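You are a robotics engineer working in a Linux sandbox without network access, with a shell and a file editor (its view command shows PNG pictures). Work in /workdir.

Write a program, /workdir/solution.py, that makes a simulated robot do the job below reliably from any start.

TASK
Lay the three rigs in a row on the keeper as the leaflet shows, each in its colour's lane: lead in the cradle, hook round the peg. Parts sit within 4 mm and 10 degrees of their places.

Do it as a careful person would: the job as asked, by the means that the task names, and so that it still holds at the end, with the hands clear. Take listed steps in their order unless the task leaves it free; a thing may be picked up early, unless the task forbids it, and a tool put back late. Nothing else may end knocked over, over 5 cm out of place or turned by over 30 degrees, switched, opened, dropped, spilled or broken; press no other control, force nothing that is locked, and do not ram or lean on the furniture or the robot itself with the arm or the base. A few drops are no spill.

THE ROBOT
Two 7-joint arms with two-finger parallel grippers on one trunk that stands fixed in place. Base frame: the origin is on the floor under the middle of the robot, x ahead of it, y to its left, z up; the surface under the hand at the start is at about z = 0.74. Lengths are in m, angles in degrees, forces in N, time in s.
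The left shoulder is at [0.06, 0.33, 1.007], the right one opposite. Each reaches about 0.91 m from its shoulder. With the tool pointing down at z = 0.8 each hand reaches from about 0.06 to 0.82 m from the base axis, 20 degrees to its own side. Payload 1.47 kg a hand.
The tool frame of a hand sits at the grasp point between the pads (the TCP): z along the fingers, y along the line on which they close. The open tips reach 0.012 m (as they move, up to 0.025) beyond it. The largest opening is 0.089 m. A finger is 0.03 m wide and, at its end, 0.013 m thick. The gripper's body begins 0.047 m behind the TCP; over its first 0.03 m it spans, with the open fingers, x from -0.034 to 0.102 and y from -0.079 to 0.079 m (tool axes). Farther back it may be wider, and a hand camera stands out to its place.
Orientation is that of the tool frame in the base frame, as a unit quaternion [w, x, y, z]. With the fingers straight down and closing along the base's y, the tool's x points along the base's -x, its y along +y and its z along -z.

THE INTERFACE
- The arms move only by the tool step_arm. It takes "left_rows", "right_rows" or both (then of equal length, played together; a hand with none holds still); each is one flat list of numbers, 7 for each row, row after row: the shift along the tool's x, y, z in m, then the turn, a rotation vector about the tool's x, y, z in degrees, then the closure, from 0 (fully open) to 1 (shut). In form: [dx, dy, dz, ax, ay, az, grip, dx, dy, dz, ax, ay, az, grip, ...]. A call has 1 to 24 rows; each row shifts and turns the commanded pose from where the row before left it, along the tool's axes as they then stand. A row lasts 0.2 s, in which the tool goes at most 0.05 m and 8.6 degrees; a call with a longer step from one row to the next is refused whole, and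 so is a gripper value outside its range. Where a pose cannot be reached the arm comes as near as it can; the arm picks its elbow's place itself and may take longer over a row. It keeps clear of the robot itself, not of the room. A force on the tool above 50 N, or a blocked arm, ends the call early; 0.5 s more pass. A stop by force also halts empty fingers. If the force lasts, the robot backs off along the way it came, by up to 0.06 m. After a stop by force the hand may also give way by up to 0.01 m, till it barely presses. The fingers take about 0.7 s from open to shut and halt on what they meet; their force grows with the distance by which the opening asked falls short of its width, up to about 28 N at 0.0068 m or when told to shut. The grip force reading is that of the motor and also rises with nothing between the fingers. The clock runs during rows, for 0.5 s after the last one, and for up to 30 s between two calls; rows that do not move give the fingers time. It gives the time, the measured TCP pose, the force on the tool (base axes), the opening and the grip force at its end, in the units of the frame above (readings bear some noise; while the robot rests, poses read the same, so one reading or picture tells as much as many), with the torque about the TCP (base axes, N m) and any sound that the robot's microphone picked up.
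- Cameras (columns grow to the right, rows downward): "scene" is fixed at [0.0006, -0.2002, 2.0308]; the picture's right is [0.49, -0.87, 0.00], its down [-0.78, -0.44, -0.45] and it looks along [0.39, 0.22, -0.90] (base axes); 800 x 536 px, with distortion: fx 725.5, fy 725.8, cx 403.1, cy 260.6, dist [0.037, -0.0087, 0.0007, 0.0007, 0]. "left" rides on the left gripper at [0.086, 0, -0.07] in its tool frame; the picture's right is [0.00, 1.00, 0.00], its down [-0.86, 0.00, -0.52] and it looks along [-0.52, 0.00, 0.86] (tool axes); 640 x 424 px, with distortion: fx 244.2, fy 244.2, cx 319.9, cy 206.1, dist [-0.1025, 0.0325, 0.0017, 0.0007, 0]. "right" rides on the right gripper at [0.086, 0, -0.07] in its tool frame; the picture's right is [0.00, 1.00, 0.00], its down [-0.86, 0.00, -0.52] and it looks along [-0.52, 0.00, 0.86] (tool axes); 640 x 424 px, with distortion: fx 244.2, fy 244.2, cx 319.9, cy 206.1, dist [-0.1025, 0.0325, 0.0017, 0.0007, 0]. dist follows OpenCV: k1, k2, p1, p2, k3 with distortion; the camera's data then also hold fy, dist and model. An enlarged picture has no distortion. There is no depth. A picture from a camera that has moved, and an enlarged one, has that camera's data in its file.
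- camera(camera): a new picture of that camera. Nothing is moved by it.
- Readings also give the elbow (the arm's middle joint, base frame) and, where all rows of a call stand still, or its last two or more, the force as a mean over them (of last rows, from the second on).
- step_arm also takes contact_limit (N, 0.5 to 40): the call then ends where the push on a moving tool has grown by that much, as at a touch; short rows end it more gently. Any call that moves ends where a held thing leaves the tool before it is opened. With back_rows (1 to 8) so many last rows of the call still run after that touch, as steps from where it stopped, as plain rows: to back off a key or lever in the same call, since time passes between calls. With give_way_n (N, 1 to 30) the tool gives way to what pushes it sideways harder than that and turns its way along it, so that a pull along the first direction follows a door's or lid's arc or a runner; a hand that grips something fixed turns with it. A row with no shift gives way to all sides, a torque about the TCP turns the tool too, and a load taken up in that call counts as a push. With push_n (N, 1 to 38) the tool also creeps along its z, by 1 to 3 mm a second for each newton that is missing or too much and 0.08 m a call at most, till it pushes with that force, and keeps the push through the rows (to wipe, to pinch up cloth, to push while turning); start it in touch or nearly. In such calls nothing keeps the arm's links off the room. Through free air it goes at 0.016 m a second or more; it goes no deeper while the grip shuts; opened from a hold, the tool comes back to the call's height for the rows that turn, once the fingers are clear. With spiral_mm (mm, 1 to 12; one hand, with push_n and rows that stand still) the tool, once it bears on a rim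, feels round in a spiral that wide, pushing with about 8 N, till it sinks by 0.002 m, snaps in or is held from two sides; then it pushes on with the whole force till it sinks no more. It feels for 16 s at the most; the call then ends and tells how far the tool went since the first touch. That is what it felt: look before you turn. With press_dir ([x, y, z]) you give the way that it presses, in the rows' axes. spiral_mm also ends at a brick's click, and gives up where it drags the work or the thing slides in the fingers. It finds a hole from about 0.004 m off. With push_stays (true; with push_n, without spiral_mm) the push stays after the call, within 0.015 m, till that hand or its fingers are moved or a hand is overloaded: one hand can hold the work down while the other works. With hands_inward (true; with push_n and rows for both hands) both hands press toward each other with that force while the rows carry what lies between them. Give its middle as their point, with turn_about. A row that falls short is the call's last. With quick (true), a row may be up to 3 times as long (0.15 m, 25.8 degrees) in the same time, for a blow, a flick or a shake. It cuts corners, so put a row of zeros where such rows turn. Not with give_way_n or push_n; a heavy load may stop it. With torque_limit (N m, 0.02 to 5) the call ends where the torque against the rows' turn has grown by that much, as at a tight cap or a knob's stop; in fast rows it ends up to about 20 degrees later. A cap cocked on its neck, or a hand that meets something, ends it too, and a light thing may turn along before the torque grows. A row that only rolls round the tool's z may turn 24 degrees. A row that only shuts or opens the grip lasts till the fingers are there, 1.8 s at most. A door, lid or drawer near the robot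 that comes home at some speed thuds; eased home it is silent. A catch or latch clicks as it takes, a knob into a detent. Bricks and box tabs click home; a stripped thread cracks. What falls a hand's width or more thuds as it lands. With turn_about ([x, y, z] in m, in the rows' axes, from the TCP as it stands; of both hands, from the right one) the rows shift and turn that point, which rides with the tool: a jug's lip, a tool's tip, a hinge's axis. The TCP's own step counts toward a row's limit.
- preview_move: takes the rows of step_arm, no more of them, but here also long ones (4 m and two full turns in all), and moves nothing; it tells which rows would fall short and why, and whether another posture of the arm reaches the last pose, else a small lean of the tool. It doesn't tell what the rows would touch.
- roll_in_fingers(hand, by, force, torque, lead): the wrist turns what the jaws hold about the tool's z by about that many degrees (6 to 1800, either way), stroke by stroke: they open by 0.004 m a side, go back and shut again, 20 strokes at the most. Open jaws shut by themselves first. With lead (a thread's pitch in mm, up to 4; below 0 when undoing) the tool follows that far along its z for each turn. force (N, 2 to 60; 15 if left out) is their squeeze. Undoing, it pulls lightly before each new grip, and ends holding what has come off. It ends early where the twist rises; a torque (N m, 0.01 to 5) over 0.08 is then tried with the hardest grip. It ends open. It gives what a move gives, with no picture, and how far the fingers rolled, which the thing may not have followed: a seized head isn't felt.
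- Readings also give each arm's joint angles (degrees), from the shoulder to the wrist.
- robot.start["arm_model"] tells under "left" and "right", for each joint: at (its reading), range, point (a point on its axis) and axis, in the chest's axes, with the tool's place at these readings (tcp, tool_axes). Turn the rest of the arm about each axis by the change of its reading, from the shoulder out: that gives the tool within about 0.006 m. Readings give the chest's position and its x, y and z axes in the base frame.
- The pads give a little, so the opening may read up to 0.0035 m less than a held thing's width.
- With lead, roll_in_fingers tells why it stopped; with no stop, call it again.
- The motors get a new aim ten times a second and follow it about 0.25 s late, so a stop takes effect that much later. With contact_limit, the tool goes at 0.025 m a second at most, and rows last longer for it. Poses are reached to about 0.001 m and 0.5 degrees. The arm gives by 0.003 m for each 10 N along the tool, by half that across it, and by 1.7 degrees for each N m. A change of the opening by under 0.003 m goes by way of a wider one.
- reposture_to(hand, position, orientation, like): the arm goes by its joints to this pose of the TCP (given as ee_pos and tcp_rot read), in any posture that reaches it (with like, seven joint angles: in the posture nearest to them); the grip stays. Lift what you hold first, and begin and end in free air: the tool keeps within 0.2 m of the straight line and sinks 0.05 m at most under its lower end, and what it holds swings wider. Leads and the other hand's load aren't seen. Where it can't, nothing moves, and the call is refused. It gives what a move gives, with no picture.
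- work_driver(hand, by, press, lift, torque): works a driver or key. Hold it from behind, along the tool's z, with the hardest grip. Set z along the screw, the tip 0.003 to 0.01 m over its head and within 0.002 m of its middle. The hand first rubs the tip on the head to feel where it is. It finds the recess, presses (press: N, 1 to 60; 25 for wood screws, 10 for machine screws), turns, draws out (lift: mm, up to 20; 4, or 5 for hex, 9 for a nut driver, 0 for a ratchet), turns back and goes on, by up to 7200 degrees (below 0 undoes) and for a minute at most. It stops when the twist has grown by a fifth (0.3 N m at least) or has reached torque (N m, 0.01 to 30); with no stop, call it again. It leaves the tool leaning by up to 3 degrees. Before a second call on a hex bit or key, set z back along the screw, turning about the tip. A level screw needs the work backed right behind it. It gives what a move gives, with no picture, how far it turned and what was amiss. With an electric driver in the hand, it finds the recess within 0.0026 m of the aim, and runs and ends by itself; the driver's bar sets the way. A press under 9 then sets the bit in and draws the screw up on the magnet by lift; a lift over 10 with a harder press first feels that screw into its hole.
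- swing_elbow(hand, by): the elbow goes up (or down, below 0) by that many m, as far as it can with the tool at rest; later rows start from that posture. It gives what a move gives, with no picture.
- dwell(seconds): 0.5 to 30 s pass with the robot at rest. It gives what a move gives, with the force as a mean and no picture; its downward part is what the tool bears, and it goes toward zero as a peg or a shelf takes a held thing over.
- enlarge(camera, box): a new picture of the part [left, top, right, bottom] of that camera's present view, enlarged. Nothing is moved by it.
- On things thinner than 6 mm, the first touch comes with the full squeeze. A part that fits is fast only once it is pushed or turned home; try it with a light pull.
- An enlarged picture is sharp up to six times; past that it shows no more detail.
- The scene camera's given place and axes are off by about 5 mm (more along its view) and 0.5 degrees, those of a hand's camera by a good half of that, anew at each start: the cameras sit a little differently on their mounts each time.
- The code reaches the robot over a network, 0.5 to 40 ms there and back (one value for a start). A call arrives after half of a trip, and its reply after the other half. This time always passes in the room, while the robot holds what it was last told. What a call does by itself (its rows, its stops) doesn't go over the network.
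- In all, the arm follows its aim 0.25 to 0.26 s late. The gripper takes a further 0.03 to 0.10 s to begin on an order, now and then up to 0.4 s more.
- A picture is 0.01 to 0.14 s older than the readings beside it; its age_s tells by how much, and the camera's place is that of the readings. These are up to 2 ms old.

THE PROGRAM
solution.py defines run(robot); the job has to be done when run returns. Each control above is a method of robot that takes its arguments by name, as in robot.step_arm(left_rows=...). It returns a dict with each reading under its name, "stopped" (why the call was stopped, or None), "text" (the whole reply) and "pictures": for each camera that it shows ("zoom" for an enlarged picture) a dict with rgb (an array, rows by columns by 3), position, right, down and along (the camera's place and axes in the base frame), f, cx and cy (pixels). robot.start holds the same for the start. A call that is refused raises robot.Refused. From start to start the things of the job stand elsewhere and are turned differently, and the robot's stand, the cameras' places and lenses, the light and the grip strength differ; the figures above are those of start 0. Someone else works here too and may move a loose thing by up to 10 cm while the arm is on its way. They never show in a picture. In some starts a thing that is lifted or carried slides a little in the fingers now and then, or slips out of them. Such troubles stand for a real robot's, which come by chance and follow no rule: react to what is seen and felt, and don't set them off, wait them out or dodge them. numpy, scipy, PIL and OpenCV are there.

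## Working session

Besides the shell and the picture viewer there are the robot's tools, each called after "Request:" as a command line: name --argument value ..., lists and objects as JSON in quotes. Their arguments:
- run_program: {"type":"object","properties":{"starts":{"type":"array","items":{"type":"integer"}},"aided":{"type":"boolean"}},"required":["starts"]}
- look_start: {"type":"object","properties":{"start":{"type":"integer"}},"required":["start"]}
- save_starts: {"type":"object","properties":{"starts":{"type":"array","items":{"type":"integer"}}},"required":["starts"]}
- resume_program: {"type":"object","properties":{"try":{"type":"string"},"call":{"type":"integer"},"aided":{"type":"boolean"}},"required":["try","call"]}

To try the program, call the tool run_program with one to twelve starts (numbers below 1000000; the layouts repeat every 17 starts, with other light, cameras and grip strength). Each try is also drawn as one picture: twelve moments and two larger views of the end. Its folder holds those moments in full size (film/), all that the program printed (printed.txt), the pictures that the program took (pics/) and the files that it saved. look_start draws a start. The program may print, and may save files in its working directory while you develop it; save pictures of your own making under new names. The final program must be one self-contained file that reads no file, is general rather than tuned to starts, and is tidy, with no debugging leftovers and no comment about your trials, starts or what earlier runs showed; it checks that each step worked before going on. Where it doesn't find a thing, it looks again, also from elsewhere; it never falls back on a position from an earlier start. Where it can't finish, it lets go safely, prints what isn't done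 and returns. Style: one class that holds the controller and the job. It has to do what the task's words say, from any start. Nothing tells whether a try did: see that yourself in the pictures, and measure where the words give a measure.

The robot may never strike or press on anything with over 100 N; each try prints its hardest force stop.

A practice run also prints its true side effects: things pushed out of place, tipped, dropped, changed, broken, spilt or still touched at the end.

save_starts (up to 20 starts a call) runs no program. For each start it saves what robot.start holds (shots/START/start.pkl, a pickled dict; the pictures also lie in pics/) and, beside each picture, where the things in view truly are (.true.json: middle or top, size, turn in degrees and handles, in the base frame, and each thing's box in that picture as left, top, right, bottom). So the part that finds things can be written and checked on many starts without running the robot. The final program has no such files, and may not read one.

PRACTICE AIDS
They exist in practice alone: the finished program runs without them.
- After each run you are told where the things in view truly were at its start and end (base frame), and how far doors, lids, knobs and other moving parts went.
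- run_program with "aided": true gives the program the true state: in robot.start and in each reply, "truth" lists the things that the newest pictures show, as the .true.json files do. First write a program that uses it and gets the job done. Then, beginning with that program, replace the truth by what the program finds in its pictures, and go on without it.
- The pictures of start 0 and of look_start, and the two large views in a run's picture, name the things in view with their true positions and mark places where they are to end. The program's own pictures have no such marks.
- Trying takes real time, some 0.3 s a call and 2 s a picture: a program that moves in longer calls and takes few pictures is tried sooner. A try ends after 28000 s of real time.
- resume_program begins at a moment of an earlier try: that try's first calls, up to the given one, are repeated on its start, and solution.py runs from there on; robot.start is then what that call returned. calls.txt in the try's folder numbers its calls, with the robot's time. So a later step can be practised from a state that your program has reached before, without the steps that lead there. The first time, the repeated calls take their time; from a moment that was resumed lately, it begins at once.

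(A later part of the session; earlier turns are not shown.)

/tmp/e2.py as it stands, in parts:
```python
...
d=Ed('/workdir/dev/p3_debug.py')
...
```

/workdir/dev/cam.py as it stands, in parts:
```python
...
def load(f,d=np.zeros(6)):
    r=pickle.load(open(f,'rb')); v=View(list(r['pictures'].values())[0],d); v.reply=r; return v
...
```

```bash
cd /workdir; sed -n 1,300p dev/p1_vision.py
```

```text
"""Lay three fishing rigs on their keeper: each lead in its cradle, each hook round its peg.

A pose is [x, y, z, yaw, pitch, roll] in metres and degrees. A hook's frame sits in the middle of
its bead with x toward the bend, a lead's in its middle with x toward the eye. A hand's frame sits
between the finger tips with x toward its camera and z up the fingers. The keeper's frame sits on
the middle of the yellow stripe with x toward the blue lane and y toward the pegs.
"""
from itertools import combinations, product
from types import SimpleNamespace

import cv2
import numpy as np
from scipy.ndimage import map_coordinates
from scipy.optimize import least_squares
from scipy.sparse import coo_matrix
from scipy.sparse.csgraph import dijkstra
from scipy.spatial import cKDTree
from scipy.spatial.transform import Rotation

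LANES = {"red": -0.055, "yellow": 0.0, "blue": 0.055}
STRIPE = np.array([0.0077, 0.0798])     # half width and half length
PEG = np.array([0.0115, 0.1360])        # from the middle of its stripe
KEEPER_TOP = 0.752
PART_LEVEL = 0.754                      # about where the middle of a lying part is
RESTING_ROLL = 14.0                     # a lying hook leans on its point


def lathe(profile, sides):
    """Corner points of a body round the x axis, from (x, radius) pairs."""
    turn = np.arange(sides) * 2 * np.pi / sides
    return np.array([[x, r * np.cos(a), r * np.sin(a)] for x, r in profile for a in turn])


def hook_wire(bend=0.032, radius=0.012, point=0.019):
    """Points along the middle of the hook's wire, and its direction at each."""
    arc = np.radians(np.arange(0, 181, 15))
    line = np.array([[x, 0, 0] for x in np.arange(0.017, bend - 0.001, 0.003)]
                    + [[bend + radius * np.sin(a), radius * (np.cos(a) - 1), 0] for a in arc]
                    + [[x, -2 * radius, 0] for x in np.arange(bend - 0.003, point, -0.003)])
    return line, unit(np.gradient(line, axis=0))


def unit(vectors):
    return vectors / np.maximum(np.linalg.norm(vectors, axis=-1, keepdims=True), 1e-12)


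BODY = {"hook": lathe([(-0.0116, 0.004), (-0.008, 0.0069), (0.008, 0.0069), (0.0116, 0.004)], 24),
        "lead": lathe([(-0.0198, 0.006), (-0.014, 0.0091), (0.014, 0.0091), (0.0198, 0.006)], 6)}
AREA = {"hook": 290e-6, "lead": 620e-6}  # of the coloured body's outline
WIRE, WIRE_RUN = hook_wire()
QUARTER_TURN = np.array([[0, 1], [-1, 0]])
COMPASS = np.array([[np.cos(a), np.sin(a)] for a in np.arange(32) * np.pi / 16])
RING = np.array([[0.0226 + 0.002 * c, 0, 0.002 * s] for c, s in COMPASS])  # the lead's eye


# ---------------------------------------------------------------- geometry

def wrap(angle):
    return (angle + 180.0) % 360.0 - 180.0


def axes(pose):
    return Rotation.from_euler("ZYX", np.asarray(pose)[..., 3:], degrees=True).as_matrix()


def place(pose, points):
    """Points of a pose's frame, in the base frame."""
    return np.asarray(points) @ axes(pose).T + pose[:3]


def local(pose, points):
    """Points of the base frame, in a pose's frame."""
    return (np.asarray(points) - pose[:3]) @ axes(pose)


def pose_of(position, rotation):
    return np.r_[position, Rotation.from_matrix(rotation).as_euler("ZYX", degrees=True)]


def compose(pose, inner):
    return pose_of(place(pose, inner[:3]), axes(pose) @ axes(inner))


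def relative(pose, other):
    return pose_of(local(pose, other[:3]), axes(pose).T @ axes(other))


# ---------------------------------------------------------------- pictures

def make_view(picture, mount):
    """An enlarged (distortion-free) picture with its camera and its colour masks."""
    given = Rotation.from_matrix(np.array([picture["right"], picture["down"], picture["along"]]).T)
    view = SimpleNamespace(rgb=picture["rgb"], f=picture["f"], ridges=None,
                           centre=np.array([picture["cx"], picture["cy"]]),
                           given=(np.array(picture["position"]), given.as_matrix()))
    red, green, blue = cv2.split(np.log(cv2.GaussianBlur(view.rgb, (0, 0), 0.8) + np.float32(8)))
    warm, cool = red - green, green - blue
    view.masks = {"red": (warm > 0.55) & (cool < 0.5),
                  "yellow": (cool > 0.62) & (warm < 0.45) & (warm > -0.2),
                  "blue": (cool < -0.33) & (warm < -0.15),
                  "braid": (warm < -0.35) & (cool > 0.0)}
    view.ignored = {colour: np.zeros(warm.shape, np.uint8) for colour in LANES}
    return remount(view, mount)


def remount(view, mount):
    """Correct a view's camera by the mount's error: a shift and a small turn in camera axes."""
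    position, rotation = view.given
    view.position = position + rotation @ mount[:3]
    view.rotation = rotation @ Rotation.from_rotvec(mount[3:]).as_matrix()
    return view


def depth(view, points):
    return np.maximum((np.asarray(points) - view.position) @ view.rotation[:, 2], 1e-3)


def project(view, points):
    sideways = (np.asarray(points) - view.position) @ view.rotation[:, :2]
    return sideways / depth(view, points)[..., None] * view.f + view.centre


def rays(view, pixels):
    flat = (np.asarray(pixels, float) - view.centre) / view.f
    return unit(flat @ view.rotation[:, :2].T + view.rotation[:, 2])


def on_level(view, pixels, z):
    ray = rays(view, pixels)
    return view.position + ray * (z - view.position[2]) / np.minimum(ray[..., 2:], -1e-3)


def sample(image, pixels, outside=0):
    return map_coordinates(image, [pixels[..., 1], pixels[..., 0]], order=1, cval=outside)


def disc(radius):
    size = 2 * max(1, int(round(radius))) + 1
    return cv2.getStructuringElement(cv2.MORPH_ELLIPSE, (size, size))


def silhouette(view, points):
    mask = np.zeros(view.rgb.shape[:2], np.uint8)
    corners = np.clip(project(view, points), -5000, 5000).round().astype(np.int32)
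    return cv2.fillConvexPoly(mask, cv2.convexHull(corners), 1)


def contours(mask):
    found, _ = cv2.findContours(mask.astype(np.uint8), cv2.RETR_EXTERNAL, cv2.CHAIN_APPROX_NONE)
    return [c[:, 0] for c in found if len(c) >= 12]


def off_border(view, pixels, margin=2):
    size = np.array(view.rgb.shape[1::-1])
    return ((pixels >= margin) & (pixels < size - margin)).all(-1)


# ---------------------------------------------------------------- the keeper

def spot_keeper(view):
    """The keeper's rough pose from any two of its stripes, or None."""
    stripes = {colour: [] for colour in LANES}
    for colour in LANES:
        for contour in contours(cv2.morphologyEx(view.masks[colour].astype(np.uint8), cv2.MORPH_CLOSE, disc(3))):
            flat = on_level(view, contour, KEEPER_TOP)[:, :2].astype(np.float32)
            middle, size, _ = cv2.minAreaRect(flat)
            if abs(max(size) - 2 * STRIPE[1]) < 0.012 and abs(min(size) - 2 * STRIPE[0]) < 0.008:
                stripes[colour].append(np.array(middle))
    for one, other in (("red", "blue"), ("red", "yellow"), ("yellow", "blue")):
        for start, end in product(stripes[one], stripes[other]):
            across = (end - start) / (LANES[other] - LANES[one])
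            if abs(np.linalg.norm(across) - 1) < 0.1:
                yaw = np.degrees(np.arctan2(across[1], across[0]))
                return np.r_[start - LANES[one] * across, KEEPER_TOP, yaw, 0, 0]
    return None


def fit_keeper(views, mount, keeper, free):
    """Fit a camera's mount error and the keeper's pose, as far as named in free, to the stripes.

    Returns both, and the median misfit of the stripes' edges in metres.
    """
    def on_keeper(x, view, pixels):
        pose = keeper + np.r_[x[6:10], 0, 0]
        return local(pose, on_level(remount(view, mount + x[:6]), pixels, pose[2]))[:, :2]

    def misfits(x, edges):
        return np.concatenate([(np.abs(on_keeper(x, view, pixels) - [lane, 0]) - STRIPE).max(1)
                               - x[10] * depth(view, keeper[:3]) / view.f for view, pixels, lane in edges])

    def solve(residuals, x):
        return least_squares(lambda x: np.r_[np.ravel(residuals(x)), x / spread], x, x_scale=spread).x

    spread = np.r_[[0.003] * 3, [0.006] * 3, [0.02, 0.02, 0.0005, 3.0], 1.0]
    for name, entries in (("mount", [0, 1, 2, 3, 4, 5, 8]), ("keeper", [6, 7, 8, 9])):
        spread[entries] *= 1.0 if name in free else 1e-3
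    ends = np.array([[x, y, 0] for x in LANES.values() for y in (-STRIPE[1], STRIPE[1])])
    spotted = [(view, project(view, place(pose, ends)))
               for view, pose in zip(views, map(spot_keeper, views)) if pose is not None]
    x = solve(lambda x: [(on_keeper(x, *seen) - ends[:, :2]) / 0.002 for seen in spotted], np.zeros(11))
    edges = []
    for view, (colour, lane) in product(views, LANES.items()):
        pixels = np.vstack(contours(view.masks[colour]) + [np.zeros((0, 2))])[::4]
        pixels = pixels[off_border(view, pixels)]
        edges.append((view, pixels[np.abs(misfits(x, [(view, pixels, lane)])) < 0.015], lane))
    if sum(len(pixels) for _, pixels, _ in edges) < 150:
        return mount, keeper, np.inf
    for scatter in (0.008, 0.003, 0.001, 0.0005, 0.0003, 0.0003):
        weights = 1 / (1 + (misfits(x, edges) / scatter) ** 2) / 0.0006
        x = solve(lambda x: misfits(x, edges) * weights, x)
    return mount + x[:6], keeper + np.r_[x[6:10], 0, 0], np.median(np.abs(misfits(x, edges)))


def ignore_keeper(view, keeper):
    """Mark the keeper's stripes and pegs, so that they are not taken for parts."""
    margin = 0.001 + 0.006 * depth(view, keeper[:3])
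    corners = np.array([[x, y, 0] for x in (-1, 1) for y in (-1, 1)]) * np.r_[STRIPE + margin, 0]
    peg = np.array([np.r_[PEG + (0.010 + margin) * way, z] for way in COMPASS for z in (0.005, 0.015)])
    for colour, lane in LANES.items():
        for points in (corners, peg):
            points = place(keeper, points + [lane, 0, 0])
            if depth(view, points).min() > 0.02:
                view.ignored[colour] |= silhouette(view, points)


# ---------------------------------------------------------------- the parts

def body_mask(view, colour, scale):
    """A colour's pixels off the keeper's markings, with the gaps under braid and wire closed."""
    mask = (view.masks[colour] & (view.ignored[colour] == 0)).astype(np.uint8)
    mask = cv2.morphologyEx(mask, cv2.MORPH_OPEN, disc(0.0006 * scale))
    return cv2.morphologyEx(mask, cv2.MORPH_CLOSE, disc(0.0018 * scale))


def blobs(view, colour, near):
    """Compact patches of a colour: ray, place and true area if flat, and whether a marking cuts them."""
    found, markings = [], cv2.dilate(view.ignored[colour], disc(2))
    for contour in contours(body_mask(view, colour, view.f / depth(view, near))):
        middle, size, _ = cv2.minAreaRect(contour)
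        cut = markings[contour[:, 1], contour[:, 0]].mean() > 0.15
        if max(size) < (10 if cut else 4) * min(size) and off_border(view, contour).all():
            ray, spot = rays(view, middle), on_level(view, middle, PART_LEVEL)
            area = cv2.contourArea(contour) + len(contour) / 2
            area *= (depth(view, spot) / view.f) ** 2 * (ray @ view.rotation[:, 2])
            found.append(SimpleNamespace(origin=view.position, ray=ray, spot=spot, area=area, cut=cut))
    return found


def triangulate(sightings):
    """The point nearest to the blobs' rays, and how far the worst ray passes from it."""
    across = [np.eye(3) - np.outer(s.ray, s.ray) for s in sightings]
    point = np.linalg.lstsq(sum(across), sum(a @ s.origin for a, s in zip(across, sightings)),
                            rcond=None)[0]
    return point, max(np.linalg.norm(a @ (point - s.origin)) for a, s in zip(across, sightings))


def extents(view, colour, region, scale):
    """How far a colour reaches within a region in each compass direction, in pixels.

    Also tells for each direction whether that end is in plain view.
    """
    pixels = np.vstack(contours(body_mask(view, colour, scale) & region) + [np.zeros((0, 2), int)])
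    if len(pixels) == 0:
        return np.full(len(COMPASS), -1e6), np.zeros(len(COMPASS), bool)
    ends = pixels[(pixels @ COMPASS.T).argmax(0)]
    unknown = cv2.dilate(view.ignored[colour] | (1 - region), disc(3))
    plain = off_border(view, ends) & (unknown[ends[:, 1], ends[:, 0]] == 0)
    return (ends * COMPASS).sum(1) + 0.5, plain


def extent_misfit(view, seen, points, scale):
    """Seen less modelled extents in metres; a hidden end only counts where it sticks out."""
    reach, plain = seen
    misfit = (reach - (project(view, points) @ COMPASS.T).max(-2)) / scale
    return np.where(plain, misfit, np.maximum(misfit, 0))


RIDGE_SCALE = 2500.0    # pixels per metre in the ridge maps
RIDGE_TURNS = 12


def ridge_maps(view, middle):
    """For each direction, how much each spot round a hook looks like the middle of a bare wire."""
    zoom = RIDGE_SCALE * depth(view, middle) / view.f
    size = int(0.14 * RIDGE_SCALE)
    shift = size / 2 - project(view, middle) * zoom
    smooth = cv2.GaussianBlur(np.log(view.rgb + np.float32(20)), (0, 0), max(0.7, 0.6 / zoom))
    coloured = np.any(list(view.masks.values()), axis=0).astype(np.float32)
    image, coloured = (cv2.warpAffine(source, np.c_[zoom * np.eye(2), shift], (size, size),
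                                      borderMode=cv2.BORDER_REPLICATE) for source in (smooth, coloured))
    bare = 1 - cv2.dilate(coloured, disc(2))
    gx, gy = (cv2.Sobel(image, cv2.CV_32F, dx, 1 - dx, scale=1 / 8) * bare[..., None] for dx in (1, 0))
    xx, xy, yy = (gx * gx).sum(2), (gx * gy).sum(2), (gy * gy).sum(2)
    grid = np.mgrid[-5:6, -5:6].astype(np.float32)
    maps = []
    for angle in np.arange(RIDGE_TURNS) * np.pi / RIDGE_TURNS:
        c, s = np.float32(np.cos(angle)), np.float32(np.sin(angle))
        crosswise = np.maximum(xx * s * s - 2 * xy * c * s + yy * c * c, 0)
        edge = np.maximum(np.sqrt(crosswise) - np.sqrt(np.maximum(xx + yy - crosswise, 0)), 0)
        edge /= edge + 0.05
```

```bash
cd /workdir; sed -n 300,600p dev/p1_vision.py; cat dev/p3_debug.py
```

```text
        edge /= edge + 0.05
        along, across = grid[1] * c + grid[0] * s, grid[0] * c - grid[1] * s
        kernel = np.exp(-0.5 * ((along / 4) ** 2 + (across / 0.9) ** 2)).round(3)
        edge = cv2.filter2D(edge, -1, kernel / kernel.sum())
        bands = [cv2.warpAffine(edge, np.float32([[1, 0, -s * offset], [0, 1, c * offset]]), edge.shape[::-1])
                 for offset in (2.3, -2.3, 7, -7)]
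        maps.append(np.minimum(bands[0], bands[1]) - (bands[2] + bands[3]) / 4)
    return SimpleNamespace(maps=np.array(maps) * (1 - coloured), zoom=zoom, shift=shift, middle=middle)


def ridge_strength(view, middle, pixels, runs):
    """The ridge maps at these pixels, for wire running in these picture directions."""
    if view.ridges is None or np.linalg.norm(view.ridges.middle - middle) > 0.012:
        view.ridges = ridge_maps(view, middle)
    turn = np.round(np.arctan2(runs[..., 1], runs[..., 0]) / np.pi * RIDGE_TURNS) % RIDGE_TURNS
    at = pixels * view.ridges.zoom + view.ridges.shift
    turn = np.broadcast_to(turn, at.shape[:-1])
    return map_coordinates(view.ridges.maps, [turn, at[..., 1], at[..., 0]], order=1)


def trace_wire(view, pose, scale, span):
    """Where the wire is seen beside its modelled points: pixels, normals and weights."""
    pixels = project(view, place(pose, WIRE))
    runs = unit(project(view, place(pose, WIRE + 0.001 * WIRE_RUN)) - pixels)
    normals = runs @ QUARTER_TURN
    offsets = np.linspace(-span, span, 41) * scale
    across = pixels[:, None] + offsets[:, None] * normals[:, None]
    profile = ridge_strength(view, pose[:3], across, runs[:, None])
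    peak = profile.max(1)
    top = np.maximum(profile - 0.7 * peak[:, None], 0) + 1e-9
    pixels = pixels + (top @ offsets / top.sum(1))[:, None] * normals
    return pixels, normals, np.clip(peak / 0.2, 0, 1)


def search_turn(views, colour, kind, middle):
    """The best of many orientations for a part with this middle."""
    poses = np.array([[*middle, yaw, pitch, 0] for yaw in range(0, 360, 4)
                      for pitch in range(-32, 33, 8)], float)
    cost = 0.1 * (poses[:, 4] / 30) ** 2
    for view in views:
        scale = view.f / depth(view, middle)
        around = np.linalg.norm(BODY[kind], axis=1).max() + 0.004
        ball = middle + around * COMPASS @ view.rotation[:, :2].T
        seen = extents(view, colour, silhouette(view, ball), scale)
        misfit = extent_misfit(view, seen, BODY[kind] @ axes(poses).transpose(0, 2, 1) + middle, scale)
        shift = misfit @ COMPASS * 2 / len(COMPASS)
        cost += np.abs(misfit - shift @ COMPASS.T).mean(1) / 0.002
    if kind == "lead":
        return poses[cost.argmin()]
    likely, rolls = np.argsort(cost)[:300], np.arange(-165, 181, 15)
    poses, cost = np.repeat(poses[likely], len(rolls), 0), np.repeat(cost[likely], len(rolls))
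    poses[:, 5] = np.tile(rolls, len(likely))
    turned = axes(poses).transpose(0, 2, 1)
    for view in views:
        scale = view.f / depth(view, middle)
        pixels = project(view, WIRE @ turned + middle)
        runs = project(view, (WIRE + 0.001 * WIRE_RUN) @ turned + middle) - pixels
        # Wire that is foreshortened, or that hides the other leg, is worth less.
        apart = np.abs(((pixels[:, -1] - pixels[:, 0]) @ QUARTER_TURN * unit(runs[:, 0])).sum(1)) / scale
        worth = np.linalg.norm(runs, axis=2) / (0.001 * scale) * np.clip(0.4 + apart / 0.015, 0, 1)[:, None]
        cost -= (worth * (np.minimum(ridge_strength(view, middle, pixels, runs), 0.2) - 0.03)).mean(1) / 0.05
    return poses[cost.argmin()]


def search_wire(view, colour, near):
    """The likeliest pose of a hook lying flat round a place, also with its bead on a like colour."""
    steps = np.arange(-0.036, 0.0361, 0.0012)
    shifts = np.array([[x, y, 0] for x in steps for y in steps])
    coloured = sample(view.masks[colour].astype(np.float32), project(view, near + shifts)) > 0.5
    shifts = np.vstack([shifts[coloured], np.zeros(3)])
    best, most = None, -np.inf
    for yaw, roll in product(range(0, 360, 5), (RESTING_ROLL, 180 - RESTING_ROLL)):
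        pose = np.r_[near, yaw, 0, roll]
        wire = place(pose, WIRE)
        runs = project(view, place(pose, WIRE + 0.001 * WIRE_RUN)) - project(view, wire)
        scores = np.minimum(ridge_strength(view, near, project(view, wire + shifts[:, None]), runs), 0.2).mean(1)
        if scores.max() > most:
            best, most = pose + np.r_[shifts[scores.argmax()], 0, 0, 0], scores.max()
    return best


def fit_part(views, colour, kind, pose, spread=(0.01, 0.01, 0.003, 30, 15, 30)):
    """Refine a part's pose, which is known to about spread, on its outline and its wire.

    Returns the pose with the outline's misfit in metres and the share of wire that was seen.
    """
    prior = pose
    scales = [view.f / depth(view, pose[:3]) for view in views]

    def misfits(pose):
        body, wire = place(pose, BODY[kind]), place(pose, WIRE)
        return (np.concatenate([extent_misfit(view, seen, body, scale)
                                for view, seen, scale in zip(views, outlines, scales)]),
                np.array([((project(view, wire) - pixels) * normals).sum(1) * weights / scale
                          for view, (pixels, normals, weights), scale in zip(views, traces, scales)]))

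    def residuals(pose):
        outline, wire = misfits(pose)
        return np.r_[outline / 0.0005, wire.ravel() / 0.0004, (pose - prior) / spread]

    for span in (0.005, 0.003, 0.002):
        outlines = [extents(view, colour, cv2.dilate(silhouette(view, place(pose, BODY[kind])),
                                                     disc(span * scale)), scale)
                    for view, scale in zip(views, scales)]
        traces = [trace_wire(view, pose, scale, span) for view, scale in zip(views, scales)
                  if kind == "hook"]
        pose = least_squares(residuals, pose, loss="soft_l1", x_scale=[0.001] * 3 + [2] * 3).x
    outline, wire = misfits(pose)
    plain = np.concatenate([seen[1] for seen in outlines])
    shares = [np.mean(weights * (np.abs(off) < 0.001)) for (_, _, weights), off in zip(traces, wire)]
    coloured = all(sample(view.masks[colour].astype(np.float32), project(view, place(pose, BODY[kind] / 2))).mean()
                   > 0.6 for view in views)
    unseen = 0.0 if coloured and min(shares, default=0) > 0.7 else np.inf
    return SimpleNamespace(pose=pose, wire=min(shares, default=1.0), views=len(views),
                           misfit=np.abs(outline[plain]).mean() if plain.mean() > 0.25 else unseen)


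def eye_likeness(view, pose):
    """How much the front of this lead pose shows a metal eye with the braid at it."""
    scale = view.f / depth(view, pose[:3])
    grey = cv2.GaussianBlur(np.log(view.rgb.mean(2, dtype=np.float32) + 20), (0, 0), 0.0002 * scale)
    edges = np.hypot(*np.gradient(grey)) * 0.001 * scale
    coloured = np.any([view.masks[colour] for colour in LANES], axis=0).astype(np.uint8)
    edges *= cv2.dilate(coloured, disc(0.0007 * scale)) == 0
    patch = np.concatenate([COMPASS * r for r in np.linspace(0.15, 1, 8)])
    eye = project(view, place(pose, [0.0232, 0, 0]))
    metal = sample(np.minimum(edges, 0.6), eye + patch * 0.0025 * scale).mean()
    braid = sample(view.masks["braid"].astype(np.float32), eye + patch * 0.007 * scale).mean()
    return metal + min(braid, 0.05)


def ring_roll(view, pose):
    """The roll of a lead, 0 or 60 degrees either way, from its eye ring as seen before its nose."""
    scale = view.f / depth(view, pose[:3])
    nose = cv2.erode(silhouette(view, place(pose, BODY["lead"])), disc(0.0005 * scale)) > 0
    pixels = np.argwhere(nose & ~view.masks["braid"])[:, ::-1]
    pixels = pixels[np.linalg.norm(pixels - project(view, place(pose, RING.mean(0))), axis=1) < 0.004 * scale]
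    image = cv2.GaussianBlur(np.log(view.rgb + np.float32(20)), (0, 0), 0.0001 * scale)
    tint = np.ptp(image, axis=2)
    metal = tint[pixels[:, 1], pixels[:, 0]] < 0.6 * np.median(tint[nose])
    wire = 0.0007 * scale

    def likeness(ring):
        cover = cKDTree(ring).query(pixels)[0] < wire
        ends = ring[(ring @ COMPASS.T).argmax(0)]
        step = np.linalg.norm([sample(image[..., channel], ends + 0.75 * wire * COMPASS)
                               - sample(image[..., channel], ends + 1.25 * wire * COMPASS)
                               for channel in range(3)], axis=0)
        return (cover & metal).sum() / ((cover | metal).sum() + 1) + 2 * np.mean(step / (step + 0.2))

    rings = {roll: project(view, place(pose + [0, 0, 0, 0, 0, roll], RING)) for roll in (0, 60, -60)}
    shifts = np.array(list(product(np.linspace(-0.001, 0.001, 11), repeat=2))) * scale
    return max(rings, key=lambda roll: max(likeness(rings[roll] + shift) for shift in shifts))


def find_part(views, colour, kind, near):
    """A part's pose from close views with no knowledge of how it is turned, or None."""
    def oddness(blob):
        size = np.log(blob.area / AREA[kind])
        return max(size, -size / (3 if blob.cut else 1)) + np.linalg.norm((blob.spot - near)[:2]) / 0.06

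    sightings = [min(blobs(view, colour, near), key=oddness, default=None) for view in views]
    if any(blob is None or oddness(blob) > 1.6 for blob in sightings):
        return None
    if len(views) > 1 and not any(blob.cut for blob in sightings):
        middle = triangulate(sightings)[0]
    else:
        middle = np.mean([on_level(view, project(view, blob.spot), near[2])
                          for view, blob in zip(views, sightings)], axis=0)
    fit = fit_part(views, colour, kind, search_turn(views, colour, kind, middle))
    if kind == "lead":
        other_way = compose(fit.pose, np.array([0, 0, 0, 180.0, 0, 0]))
        fit.eye = sum(eye_likeness(view, fit.pose) - eye_likeness(view, other_way) for view in views)
        if fit.eye < 0:
            fit.pose, fit.eye = other_way, -fit.eye
    return fit


def measure_part(views, colour, kind, expected):
    """The best fit of a part round an expected pose, or None, and whether it can be trusted."""
    def worth(fit):
        return fit.wire + (fit.misfit < 0.0007 and abs(fit.pose[4]) < 35) - 0.15 * (fit.views == 1)

    def tries():
        if kind == "hook":
            yield fit_part(views, colour, kind, expected)
        yield find_part(views, colour, kind, expected[:3])
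        if kind == "hook":
            pose = search_wire(views[-1], colour, expected[:3])
            yield fit_part(views, colour, kind, pose)
            if max(map(worth, fits)) < 1.55:
                # A hook that creeps between the views fits the last one only.
                for fit in (fit_part(views[-1:], colour, kind, pose, (0.01, 0.01, 0.001, 30, 5, 10)),
                            find_part(views[-1:], colour, kind, expected[:3])):
                    yield fit if fit is not None and abs(fit.pose[2] - expected[2]) < 0.005 else None

    fits = []
    for fit in filter(None, tries()):
        fits.append(fit)
        if worth(fit) > 1.8:
            break
    best = max(fits, key=worth, default=None)
    return best, best is not None and worth(best) > 1.55


def match_parts(views, colour, known):
    """Add rough poses of a rig's missing parts, from patches at table height in two overviews."""
    seen = [blobs(view, colour, on_level(view, np.array(view.rgb.shape[1::-1]) / 2, PART_LEVEL))
            for view in views]
    patches = []
    for i, j in combinations(reversed(range(len(views))), 2):
        for pair in product(seen[i], seen[j]):
            point, miss = triangulate(pair)
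            small, large = sorted(blob.area for blob in pair)
            if (miss < 0.004 and -0.02 < point[2] - PART_LEVEL < 0.028 and pair[0].ray @ pair[1].ray < 0.99
                    and small > AREA["hook"] / 2 and large < 2 * min(small, AREA["lead"])
                    and all(np.linalg.norm(point - patch.point) > 0.012 for patch in patches)
                    and all(np.linalg.norm(point - pose[:3]) > 0.03 for pose in known.values())):
                patches.append(SimpleNamespace(point=point, area=large, views=[views[i], views[j]]))
    found, best = dict(known), 0.3
    for patch in [] if "hook" in known else patches:
        fit = find_part(patch.views, colour, "hook", patch.point) if patch.area < 1.6 * AREA["hook"] else None
        if fit is not None and fit.wire > best:
            found["hook"], best = fit.pose, fit.wire
    others = [p for p in patches if "hook" not in found or np.linalg.norm(p.point - found["hook"][:3]) > 0.012]
    if others and "lead" not in known:
        patch = min(others, key=lambda patch: abs(np.log(patch.area / AREA["lead"])))
        fit = find_part(patch.views, colour, "lead", patch.point)
        found["lead"] = np.r_[patch.point, 0, 0, 0] if fit is None else fit.pose
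    return found


def trace_braid(view, ends):
    """The pixels of the braid between two points: the cheapest way along thin green lines and under parts."""
    red, green, _ = cv2.split(np.log(cv2.GaussianBlur(view.rgb.astype(np.float32), (0, 0), 0.7) + 20))
    line = cv2.morphologyEx(green - red, cv2.MORPH_TOPHAT, disc(3))
    line = np.clip((line - np.median(line)) / 0.08, 0, 1)
    line[np.any([view.masks[colour] for colour in LANES], axis=0)] = 0.6
    cost = (1 + 12 * (1 - line) ** 2).ravel()
    index = np.arange(line.size).reshape(line.shape)
    links = ((index[:-1], index[1:], 1), (index[:, :-1], index[:, 1:], 1),
             (index[:-1, :-1], index[1:, 1:], 1.4), (index[1:, :-1], index[:-1, 1:], 1.4))
    one, other, length = np.hstack([np.broadcast_arrays(a.ravel(), b.ravel(), c) for a, b, c in links])
    one, other = one.astype(int), other.astype(int)
    graph = coo_matrix((length * (cost[one] + cost[other]) / 2, (one, other)), shape=(line.size,) * 2)
    columns, rows = np.clip(project(view, ends), 0, np.array(line.shape[::-1]) - 1).astype(int).T
    detour = dijkstra(graph.tocsr(), directed=False, indices=index[rows, columns]).sum(0)
    return np.argwhere((detour < detour.min() + 8).reshape(line.shape))[:, ::-1]


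def meets_braid(view, braid, hook):
    """Whether a hook with this pose touches a braid's pixels, or nearly."""
    outline = project(view, place(hook, np.vstack([BODY["hook"], WIRE])))
    return cKDTree(braid).query(outline)[0].min() < 0.004 * view.f / depth(view, hook[:3])


def clutter_map(views, keeper):
    """A function that tells how many edges lie round a line between two points of the keeper's frame."""
    step, half = 0.002, 0.8
    xs = np.arange(-half, half, step)
    grid = place(keeper, np.stack([*np.meshgrid(xs, xs, indexing="ij"), np.zeros((len(xs),) * 2)], -1))
    maps = []
    for view in views:
        image = cv2.GaussianBlur(np.log(view.rgb + np.float32(20)), (0, 0), 0.8)
        edges = np.linalg.norm(np.gradient(image, axis=(0, 1)), axis=(0, 3)) > 0.06
        edges = edges + 3.0 * np.any([view.masks[colour] for colour in LANES], axis=0)
        maps.append(sample(edges, project(view, grid), outside=1))
    spread = cv2.GaussianBlur(np.min(maps, axis=0), (0, 0), 0.022 / step)

    def clutter(ends):
        at = ((np.linspace(*ends, 5) + half) / step).astype(int)
        return spread[at[:, 0], at[:, 1]] @ [4, 1, 1, 1, 2]

    return clutter


# ================= development only =================
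import functools, pickle, time as _time, traceback
np.set_printoptions(precision=4, suppress=True, linewidth=200)
CAP = 1300
_log = open("log.txt", "w"); _job = None; _depth = [0]; _truth = {}; _n = [0]
def _p(*a): print(f"{_job.state['clock']:6.1f}", " " * _depth[0], *a, file=_log, flush=True)
def _f(x):
    if isinstance(x, np.ndarray) and x.shape == (6,): return "[%.4f %.4f %.4f %.1f %.1f %.1f]" % tuple(x)
    if isinstance(x, SimpleNamespace) and hasattr(x, "misfit"): return f"{_f(x.pose)} m{x.misfit*1000:.2f} w{x.wire:.2f}" + (f" e{x.eye:.2f}" if hasattr(x, "eye") else "")
    if isinstance(x, tuple): return " ".join(_f(y) for y in x)
    if isinstance(x, (str, float, int, bool, type(None))): return str(x)
    if isinstance(x, np.ndarray) and x.size in (2, 3): return str(x)
    return "."
def _tr(colour, kind):
    t = _truth.get(colour + (" beaded hook" if kind == "hook" else " lead weight"))
    if not t: return ""
    a = np.radians(t["yaw"]); c = np.array(t["centre"])
    if kind == "hook": c = c + 0.0122 * np.array([np.cos(a), np.sin(a), 0]) - 0.0092 * np.array([-np.sin(a), np.cos(a), 0]) * np.cos(np.radians(t["tilt"]))
    return f"TRUE {c.round(4)} {wrap(t['yaw'] + 180):.0f} t{t['tilt']}"
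def _wrap(name):
    fn = getattr(RigJob, name)
    def w(self, *a, **k):
        _p(name, *[_f(x) for x in a]); _depth[0] += 1
        try: r = fn(self, *a, **k)
        finally: _depth[0] -= 1
        _p(" ->", _f(r) if name != "survey" else {k: _f(v) for k, v in self.at[a[0]].items()}); return r
    setattr(RigJob, name, w)
for _m in "feel calibrate survey examine in_hand pick put_down hoist land fetch seat_hook set_in check shift rub nudge roll_over seat_lead abandon follow_keeper".split():
    if hasattr(RigJob, _m): _wrap(_m)
_look = RigJob.look
def _look2(self, hand, point, half):
    if self.state['clock'] > CAP: raise TimeoutError
    v = _look(self, hand, point, half); _n[0] += 1; v.n = _n[0]
    t = _rep[0].get("truth") or []; t = t["things"] if isinstance(t, dict) else t
    _truth.update({x["name"]: x for x in t})
    pickle.dump((_rep[0]["pictures"]["zoom"], self.mount.get(hand), self.keeper, t, self.pose(hand)), open(f"v{v.n:03d}.pkl", "wb"))
    return v
RigJob.look = _look2
_fit = fit_part
def fit_part(views, colour, kind, pose, *a):
    r = _fit(views, colour, kind, pose, *a)
    if depth(views[0], pose[:3]) < 0.3:
        _p("fit", [v.n for v in views], colour, kind, _f(r), _tr(colour, kind))
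        for v in views:
            im = v.rgb[..., ::-1].copy()
            cv2.polylines(im, [cv2.convexHull(np.clip(project(v, place(r.pose, BODY[kind])), -5000, 5000).round().astype(np.int32))], True, (255, 0, 255), 1)
            for u in np.clip(project(v, place(r.pose, WIRE)), -5000, 5000) if kind == "hook" else []: cv2.circle(im, tuple(int(x) for x in u.round()), 2, (0, 255, 0), -1)
            cv2.imwrite(f"v{v.n:03d}.jpg", im)
    return r
_fk = fit_keeper
def fit_keeper(views, *a):
    r = _fk(views, *a); _p("keeper", views[-1].n, _f(r[1]), (r[0][:3] * 1000).round(1), np.degrees(r[0][3:]).round(2), f"{r[2]*1000:.2f}", _truth.get("rig keeper", {}).get("centre")); return r
for _m in ("follow", "travel"):
    def _mk(fn, name):
        def w(self, hand, path, *a, **k):
            r = fn(self, hand, path, *a, **k); end = np.atleast_2d(path)[-1]; d = self.pose(hand) - end
            q = self.state[hand + "_joint angles"]
            if self.state["stopped"] or (name == "follow" and np.linalg.norm(d[:3]) > 0.003) or abs(q[2]) > 50 or (hand == "right" and self.crowding(hand, [self.pose(hand)], q[2]) > 0.062):
                _p(name, hand, str(self.state["stopped"]).split(": ")[-1][:22], _f(self.pose(hand)), "off", (d[:3] * 1000).round(1), "F", self.state[hand + "_contact_force"], "w", self.state[hand + "_width"], "J3", q[2], "cr %.3f" % self.crowding(hand, [self.pose(hand)], q[2]))
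            return r
        return w
    setattr(RigJob, _m, _mk(getattr(RigJob, _m), _m))
_rep = [None]
class _Spy:
    def __init__(s, r): s._r = r
    def __getattr__(s, n): return getattr(s._r, n)
    def enlarge(s, **k): _rep[0] = s._r.enlarge(**k); return _rep[0]
def run(robot):
    global _job
    _job = RigJob(_Spy(robot))
    try: TEST(_job) if "TEST" in globals() else _job.run()
    except Exception: _p(traceback.format_exc()); print("EXCEPTION")
    print("t", _job.state["clock"], "pics", _n[0], {c: sorted(s) for c, s in _job.seated.items()})
_rr = ring_roll
def ring_roll(view, pose):
    r = _rr(view, pose); _p("RING", view.n, r, _tr(_col[0], "lead")); return r
_col = [None]; _lay = RigJob.lay
def _lay2(self, colour): _col[0] = colour; return _lay(self, colour)
RigJob.lay = _lay2
for _m in ("keeper_layout", "free_layout"):
    def _mk2(fn, name):
        def w(self, *a):
            r = fn(self, *a); _p("layout", name[:4], _f(a), "way %.0f" % np.degrees(np.arctan2(r[1][1], r[1][0])), r[0].round(3), _f(r[2])); return r
        return w
    setattr(RigJob, _m, _mk2(getattr(RigJob, _m), _m))
_ly = meets_braid
def meets_braid(view, braid, hook):
    r = _ly(view, braid, hook); _p("ON", view.n, "yes" if r else "[]")
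    im = view.rgb[..., ::-1].copy(); im[braid[:, 1], braid[:, 0]] = (255, 0, 255)
    for u in project(view, place(hook, WIRE)): cv2.circle(im, tuple(int(x) for x in u.round()), 1, (0, 255, 0), -1)
    cv2.imwrite(f"v{view.n:03d}.jpg", im); return r
```

```bash
cd /workdir; ls; cat dev/lg.sh dev/all.sh; W=190 dev/lg.sh 021 11 30 110 | grep -v " fit " | head -90
```

```text
__pycache__
data
dev
pics
runs
shots
solution.py
start0
#!/bin/sh
# usage: lg.sh run start from to
awk -v a=${3:-0} -v b=${4:-99999} '$1+0>=a && $1+0<=b' /workdir/runs/$1_start$2/log.txt | grep -v -E '^ *[0-9.]+ +(feel|examine|in_hand|put_down|survey|calibrate|follow_keeper|land|hoist) |-> (True|None)$|^ *[0-9.]+ +-> \[[^]]*\]$' | sed -E 's/ +/ /g; s/0\.([0-9]{3,4})/.\1/g; s/the force on the tool/touch/; s/follow right/fol/; s/^ *([0-9]+)\.[0-9] /\1 /; s/pick right (hook|lead) .*/pick \1/' | cut -c1-${W:-150}
#!/bin/sh
for d in $(ls -d /workdir/runs/$1_start* | sed 's/.*_start//' | sort -n); do python3 /workdir/dev/sm.py $1 $d; done
34 -> {'hook': '[.5504 .1013 .7472 24.0 12.3 -49.3]', 'lead': '[.4813 -.1156 .7588 139.0 8.6 10.2]'}
38 ON 9 []
38 ON 9 []
38 fetch red hook
47 pick right red hook [.5520 .0995 .7480 24.8 12.6 -48.3] .004
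52 fol touch [.5526 .1004 .7464 -156.4 -6.0 -7.1] off [1.1 0.7 2.4] F [-0.9, 0.8, 0.1] w .0229 J3 6.1 cr .000
57 -> [.0010 .0000 .0010 180.0 6.6 -55.6] [ .557 -.8305 -0. ]
57 shift right red hook [.0010 .0000 .0010 180.0 6.6 -55.6] [.5654 .0795 .7480 24.8 0.0 0.0]
65 fol touch [.5659 .0811 .7494 -166.8 6.4 -29.9] off [-0.2 0.6 5.7] F [0.0, -0.1, 0.7] w .0135 J3 46.0 cr .000
69 -> False
69 fetch red hook
71 fol None [.5667 .0589 .8833 -168.1 6.6 -29.8] off [-0.1 1.9 -0.7] F [-0.2, -0.4, -0.5] w .0883 J3 57.7 cr .000
77 pick right red hook [.5653 .0773 .7467 23.5 -0.1 -15.0] .004
87 -> [-.0004 .0000 .0027 180.0 0.5 -22.0] [.6288 .7776 0. ]
87 shift right red hook [-.0004 .0000 .0027 180.0 0.5 -22.0] [.5803 .0960 .7467 23.5 0.0 0.0]
94 fol touch [.5796 .0969 .7524 -166.2 0.5 -30.1] off [ 0.1 -0.2 11.6] F [-0.2, 0.0, -0.4] w .0139 J3 40.6 cr .000
99 -> False
99 fetch red lead
108 pick right red lead [.4839 -.1140 .7561 116.0 2.9 -4.5] .004
```

```bash
cd /workdir; grep -n "way_out = " dev/p2_c6.py; W=190 dev/lg.sh 021 11 225 300 | grep -v " fit " | head -60; grep -h -A3 "feel" runs/0[12][0-9]_start*/log.txt | grep -E "feel" | wc -l
```

```text
383:        reached, way_out = -np.inf, None
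386:            way_out = self.feel(hand) if reached < bite / 2 else None
563:        held, way_out = (None, None) if pose is None else self.pick(hand, colour, kind, pose, 0.004)
597:        held, way_out = (None, None) if pose is None else self.pick("right", colour, "lead", pose, 0.003)
629:        held, way_out = self.pick("right", colour, "hook", pose, 0.002)
229 fol touch [.5050 -.3899 .7486 158.0 -0.1 -0.4] off [ 0.1 0.4 12.6] F [0.3, 0.4, 0.1] w .0166 J3 -9.2 cr .002
234 fetch red hook
242 pick right red hook [.3833 -.2762 .7577 21.4 0.5 14.9] .004
250 fol touch [.3836 -.2774 .7556 21.3 0.2 7.1] off [ 0.5 -1.7 1.9] F [-0.2, 1.0, -0.6] w .0225 J3 -1.0 cr .000
255 -> [-.0000 .0000 .0028 0.0 0.4 7.8] [-.5028 .8644 0. ]
255 shift right red hook [-.0000 .0000 .0028 0.0 0.4 7.8] [.3712 -.2554 .7577 21.4 0.0 0.0]
262 fol touch [.3704 -.2550 .7549 21.2 -0.1 6.0] off [-0.8 0.1 12.1] F [0.2, 0.3, 0.2] w .0139 J3 2.1 cr .000
267 -> False
267 fetch red hook
271 pick right red hook [.3721 -.2561 .7579 22.8 0.1 10.8] .004
277 fol touch [.3716 -.2567 .7567 22.5 0.2 7.2] off [-0.3 -1. 2.8] F [-0.1, -1.1, 0.5] w .0231 J3 1.0 cr .000
282 -> [.0018 .0000 .0017 0.0 0.0 3.6] [ .7168 -.6973 -0. ]
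282 shift right red hook [.0018 .0000 .0017 0.0 0.0 3.6] [.3894 -.2728 .7579 22.8 0.0 0.0]
289 fol touch [.3875 -.2737 .7567 22.7 0.1 10.2] off [-0.1 -0.5 12.6] F [0.8, 0.7, -0.3] w .0141 J3 -2.3 cr .000
293 -> False
293 fetch red lead
163
```

```bash
cd /workdir; cat > /tmp/picks.py <<'E'
import glob,re,sys
for f in sorted(glob.glob('/workdir/runs/0[12][0-9]_start*/log.txt')):
    if int(f.split('/')[-2][:3])<16: continue
    L=open(f).read().split('\n')
    for i,l in enumerate(L):
        m=re.match(r' *([\d.]+)( +)pick (\w+) (?:(red|yellow|blue) )?(hook|lead) \[(.*?)\] ([\d.]+)',l)
        if not m: continue
        ind=m.group(2)
        for j in range(i+1,len(L)):
            if re.match(r' *[\d.]+'+ind+' ->',L[j]) and not re.match(r' *[\d.]+'+ind+'  ',L[j]): break
        r=re.search(r'-> \[(.*?)\] *(.*)',L[j])
        if not r: continue
        h=[float(x) for x in r.group(1).split()]
        bite=float(m.group(7))
        if h[2]<bite-0.0008:
            nxt=[x for x in L[j+1:j+40] if 'left the tool' in x or 'held thing' in x]
            print(f.split('/')[-2],m.group(1),m.group(5),'bite',bite,'reached',h[2],'side' if '[' in r.group(2) else '', '|', L[j+1].split()[1], 'SLIP' if nxt else '')
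E
python3 /tmp/picks.py
```

```text
016_start5 45.4 hook bite 0.004 reached 0.0031  | hoist 
016_start7 41.1 hook bite 0.004 reached 0.0029  | hoist 
017_start16 167.6 lead bite 0.003 reached 0.0017  | in_hand 
017_start4 39.9 hook bite 0.004 reached 0.0007  | shift 
017_start4 159.2 hook bite 0.004 reached 0.0014  | layout 
017_start4 535.5 hook bite 0.004 reached 0.0012  | layout 
017_start4 743.1 lead bite 0.003 reached -0.0018  | follow 
017_start5 43.7 hook bite 0.004 reached 0.0027  | layout 
017_start5 190.7 hook bite 0.004 reached -0.0009  | shift SLIP
017_start5 216.2 hook bite 0.004 reached 0.0023  | layout SLIP
017_start5 341.9 hook bite 0.004 reached 0.0025  | layout 
017_start5 479.6 hook bite 0.004 reached 0.0031  | layout 
017_start5 676.1 hook bite 0.004 reached 0.0027  | layout 
017_start7 179.2 hook bite 0.004 reached 0.0022  | layout 
017_start7 350.0 hook bite 0.004 reached 0.003  | layout 
017_start7 400.7 lead bite 0.003 reached 0.0019  | in_hand 
017_start7 495.2 hook bite 0.004 reached 0.0024  | layout 
017_start7 687.6 hook bite 0.002 reached -0.0017  | shift 
017_start7 851.4 lead bite 0.003 reached 0.0006  | in_hand 
019_start0 196.8 hook bite 0.004 reached 0.0024  | layout 
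019_start0 283.9 hook bite 0.004 reached 0.0014  | layout 
019_start1 270.9 hook bite 0.004 reached -0.0006 side | shift 
019_start1 383.3 hook bite 0.004 reached 0.0028  | layout 
019_start1 561.4 hook bite 0.004 reached 0.0023  | layout 
019_start2 336.3 hook bite 0.004 reached 0.0015  | layout SLIP
019_start2 521.4 lead bite 0.003 reached -0.002 side | follow SLIP
019_start2 554.0 lead bite 0.003 reached -0.0004 side | follow SLIP
019_start2 640.7 hook bite 0.004 reached 0.0029  | layout SLIP
019_start2 696.5 lead bite 0.003 reached -0.0015 side | follow SLIP
019_start2 806.3 hook bite 0.004 reached 0.0022  | layout 
019_start2 1260.9 lead bite 0.004 reached 0.0005  | layout SLIP
020_start13 174.3 lead bite 0.003 reached 0.002  | in_hand 
020_start13 209.1 hook bite 0.002 reached 0.001 side | shift 
020_start13 416.1 lead bite 0.003 reached -0.0005  | in_hand 
020_start13 623.0 lead bite 0.004 reached 0.0019  | layout 
020_start15 303.7 hook bite 0.004 reached 0.0007  | layout SLIP
020_start15 400.4 hook bite 0.004 reached 0.003  | layout 
020_start15 663.4 hook bite 0.002 reached 0.0007 side | shift 
020_start15 871.6 hook bite 0.002 reached 0.0005  | set_in 
020_start2 120.6 hook bite 0.004 reached 0.0009  | layout 
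020_start2 278.7 lead bite 0.003 reached 0.0007  | in_hand 
020_start2 310.5 hook bite 0.004 reached 0.0019  | layout 
020_start2 544.4 hook bite 0.004 reached 0.003  | layout 
020_start2 595.6 lead bite 0.003 reached 0.0017  | in_hand 
020_start2 744.7 lead bite 0.003 reached 0.0016  | in_hand 
021_start11 47.5 hook bite 0.004 reached 0.001 side | shift 
021_start11 77.7 hook bite 0.004 reached 0.0027 side | shift 
021_start11 108.4 lead bite 0.004 reached 0.0025  | layout 
021_start11 210.3 lead bite 0.003 reached -0.0004  | in_hand 
021_start11 242.7 hook bite 0.004 reached 0.0028 side | shift 
021_start11 271.8 hook bite 0.004 reached 0.0017 side | shift 
021_start11 746.2 hook bite 0.004 reached 0.0028  | layout 
021_start11 830.2 hook bite 0.002 reached 0.0012  | set_in 
021_start11 989.5 hook bite 0.002 reached 0.0001  | shift SLIP
021_start11 1037.5 hook bite 0.002 reached 0.0009  | shift 
021_start11 1149.1 hook bite 0.002 reached -0.0014 side | shift 
021_start12 200.1 hook bite 0.004 reached 0.0021 side | shift 
021_start12 522.2 lead bite 0.003 reached 0.0019 side | shift 
021_start12 550.8 lead bite 0.003 reached 0.0019  | in_hand 
021_start12 582.3 hook bite 0.004 reached 0.0016 side | shift 
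021_start13 212.0 hook bite 0.002 reached 0.001  | set_in 
021_start13 274.0 hook bite 0.004 reached 0.0029  | layout 
021_start13 446.8 hook bite 0.002 reached 0.001  | set_in 
021_start13 503.8 hook bite 0.004 reached 0.0024  | layout 
021_start3 105.8 lead bite 0.004 reached -0.0018 side | shift SLIP
021_start3 144.5 lead bite 0.004 reached -0.0032 side | shift SLIP
021_start3 451.8 hook bite 0.002 reached 0.0008  | shift 
021_start3 564.3 hook bite 0.004 reached 0.0031  | layout 
```

```bash
cd /workdir; cp dev/p1_vision.py dev/p1_c7.py; cp dev/p2_job.py dev/p2_c7.py; cat dev/ed.py; cat dev/sm.py; python3 - <<'E'
import json,glob
names=set()
for f in glob.glob('/workdir/shots/*/pics/*scene.true.json'):
    t=json.load(open(f)); t=t['things'] if isinstance(t,dict) else t
    names|={x['name'] for x in t}
print(names)
E
```

```text
import re
class Ed:
    def __init__(s,f='/workdir/dev/p2_job.py'): s.f=f; s.s=open(f).read()
    def sub(s,name,new):
        m=re.search(r'    def '+name+r'\(self.*?(?=\n    def |\n    # -----|\n\ndef )',s.s,re.S) or re.search(r'^def '+name+r'\(.*?(?=\n\n\n|\Z)',s.s,re.S|re.M)
        assert m,name
        s.s=s.s[:m.start()]+new.strip('\n')+('\n' if m.group().startswith('    ') else '')+s.s[m.end():]; s.save()
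    def rep(s,a,b):
        assert s.s.count(a)==1,(s.s.count(a),a); s.s=s.s.replace(a,b); s.save()
    def save(s): open(s.f,'w').write(s.s)
# compact story of a run: python3 dev/sm.py 017 7 [from to]
import sys,re
L=open(f'/workdir/runs/{sys.argv[1]}_start{sys.argv[2]}/log.txt').read().split('\n')
a,b=(float(sys.argv[3]),float(sys.argv[4])) if len(sys.argv)>3 else (0,1e9)
out=[];stack=[];pic=''
for l in L:
    m=re.match(r' *([\d.]+) +(\S+) ?(.*)',l)
    if not m:
        if 'Error' in l: out.append(l.strip())
        continue
    t,w,r=float(m[1]),m[2],m[3]
    def o(s):
        if a<=t<=b: out.append(s)
    if w=='fit': pic=re.match(r'\[([^]]*)\]',r)[1].split(', ')[-1]; last=r; continue
    if w=='->':
        n,args=stack.pop()
        if n=='examine' and r=='None': o(f'EXAM-NONE(v{pic})')
        if n=='pick' and r.startswith('None'): o(f'MISS(v{pic})')
        elif n=='pick' and not r.endswith(' None'): o(f'SIDE(v{pic})')
        if n=='check':
            tr=last.split('TRUE')[-1].split() if 'TRUE' in last else []
            o(('ok' if r=='True' else f'BAD(v{pic})')+(f'[{tr[-2]} {tr[-1]}]' if tr else ''))
        if n in('hoist','land','follow_keeper') and r=='False': o(n.upper()+'-FAIL')
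        if n=='survey' and r.count('[')<2: o('ONLY('+','.join(re.findall("'(hook|lead)'",r))+')')
        continue
    if w in('follow','travel'):
        if 'held thing' in r: o('SLIP')
        elif 'None' not in r.split('[')[0] and 'the force on the tool' not in r: o('STOP:'+r.split('[')[0][6:].strip())
        elif 'None' in r.split('[')[0]:
            off=[abs(float(x)) for x in re.search(r'off \[([^]]*)\]',r)[1].split()]
            if max(off)>8: o(f'SHORT{max(off):.0f}')
        F=[abs(float(x)) for x in re.search(r'F \[([^]]*)\]',r)[1].split(',')]
        if max(F)>12: o(f'F{max(F):.0f}')
        continue
    if w=='RING': x=r.split(); o(f'ring{x[1]}'+(f'/{x[-1]}' if len(x)>2 else '')); continue
    if w=='layout':
        if r.startswith('free'): o('aside')
        continue
    if w=='ON':
        if '[]' not in r: o('ON:'+r.replace(' ',''))
        continue
    if w=='keeper': continue
    if w in 'feel calibrate survey examine in_hand pick put_down hoist land fetch seat_hook set_in check shift rub nudge roll_over seat_lead abandon follow_keeper'.split():
        stack.append((w,r))
        if w in('fetch','seat_hook','seat_lead','survey','nudge'): x=r.split(); o(f'|{t:.0f} {w.replace("seat_","")}:{x[0][0]}'+(x[1][0] if len(x)>1 else ''))
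        elif w in('shift','roll_over','abandon') or (w=='rub' and stack[-2][0]=='pick'): o(w)
        elif w=='calibrate': o('cal-'+r)
        elif w=='hoist' and r.startswith('left'): o('LEFT')
print(sys.argv[2]+':',' '.join(out),f'END {t:.0f}')
{'blue lead weight', 'rig leaflet', 'rig keeper', 'yellow rig braid', 'blue beaded hook', 'rig parts board', 'red lead weight', 'yellow lead weight', 'yellow beaded hook', 'red beaded hook', 'blue rig braid', 'red rig braid'}
```

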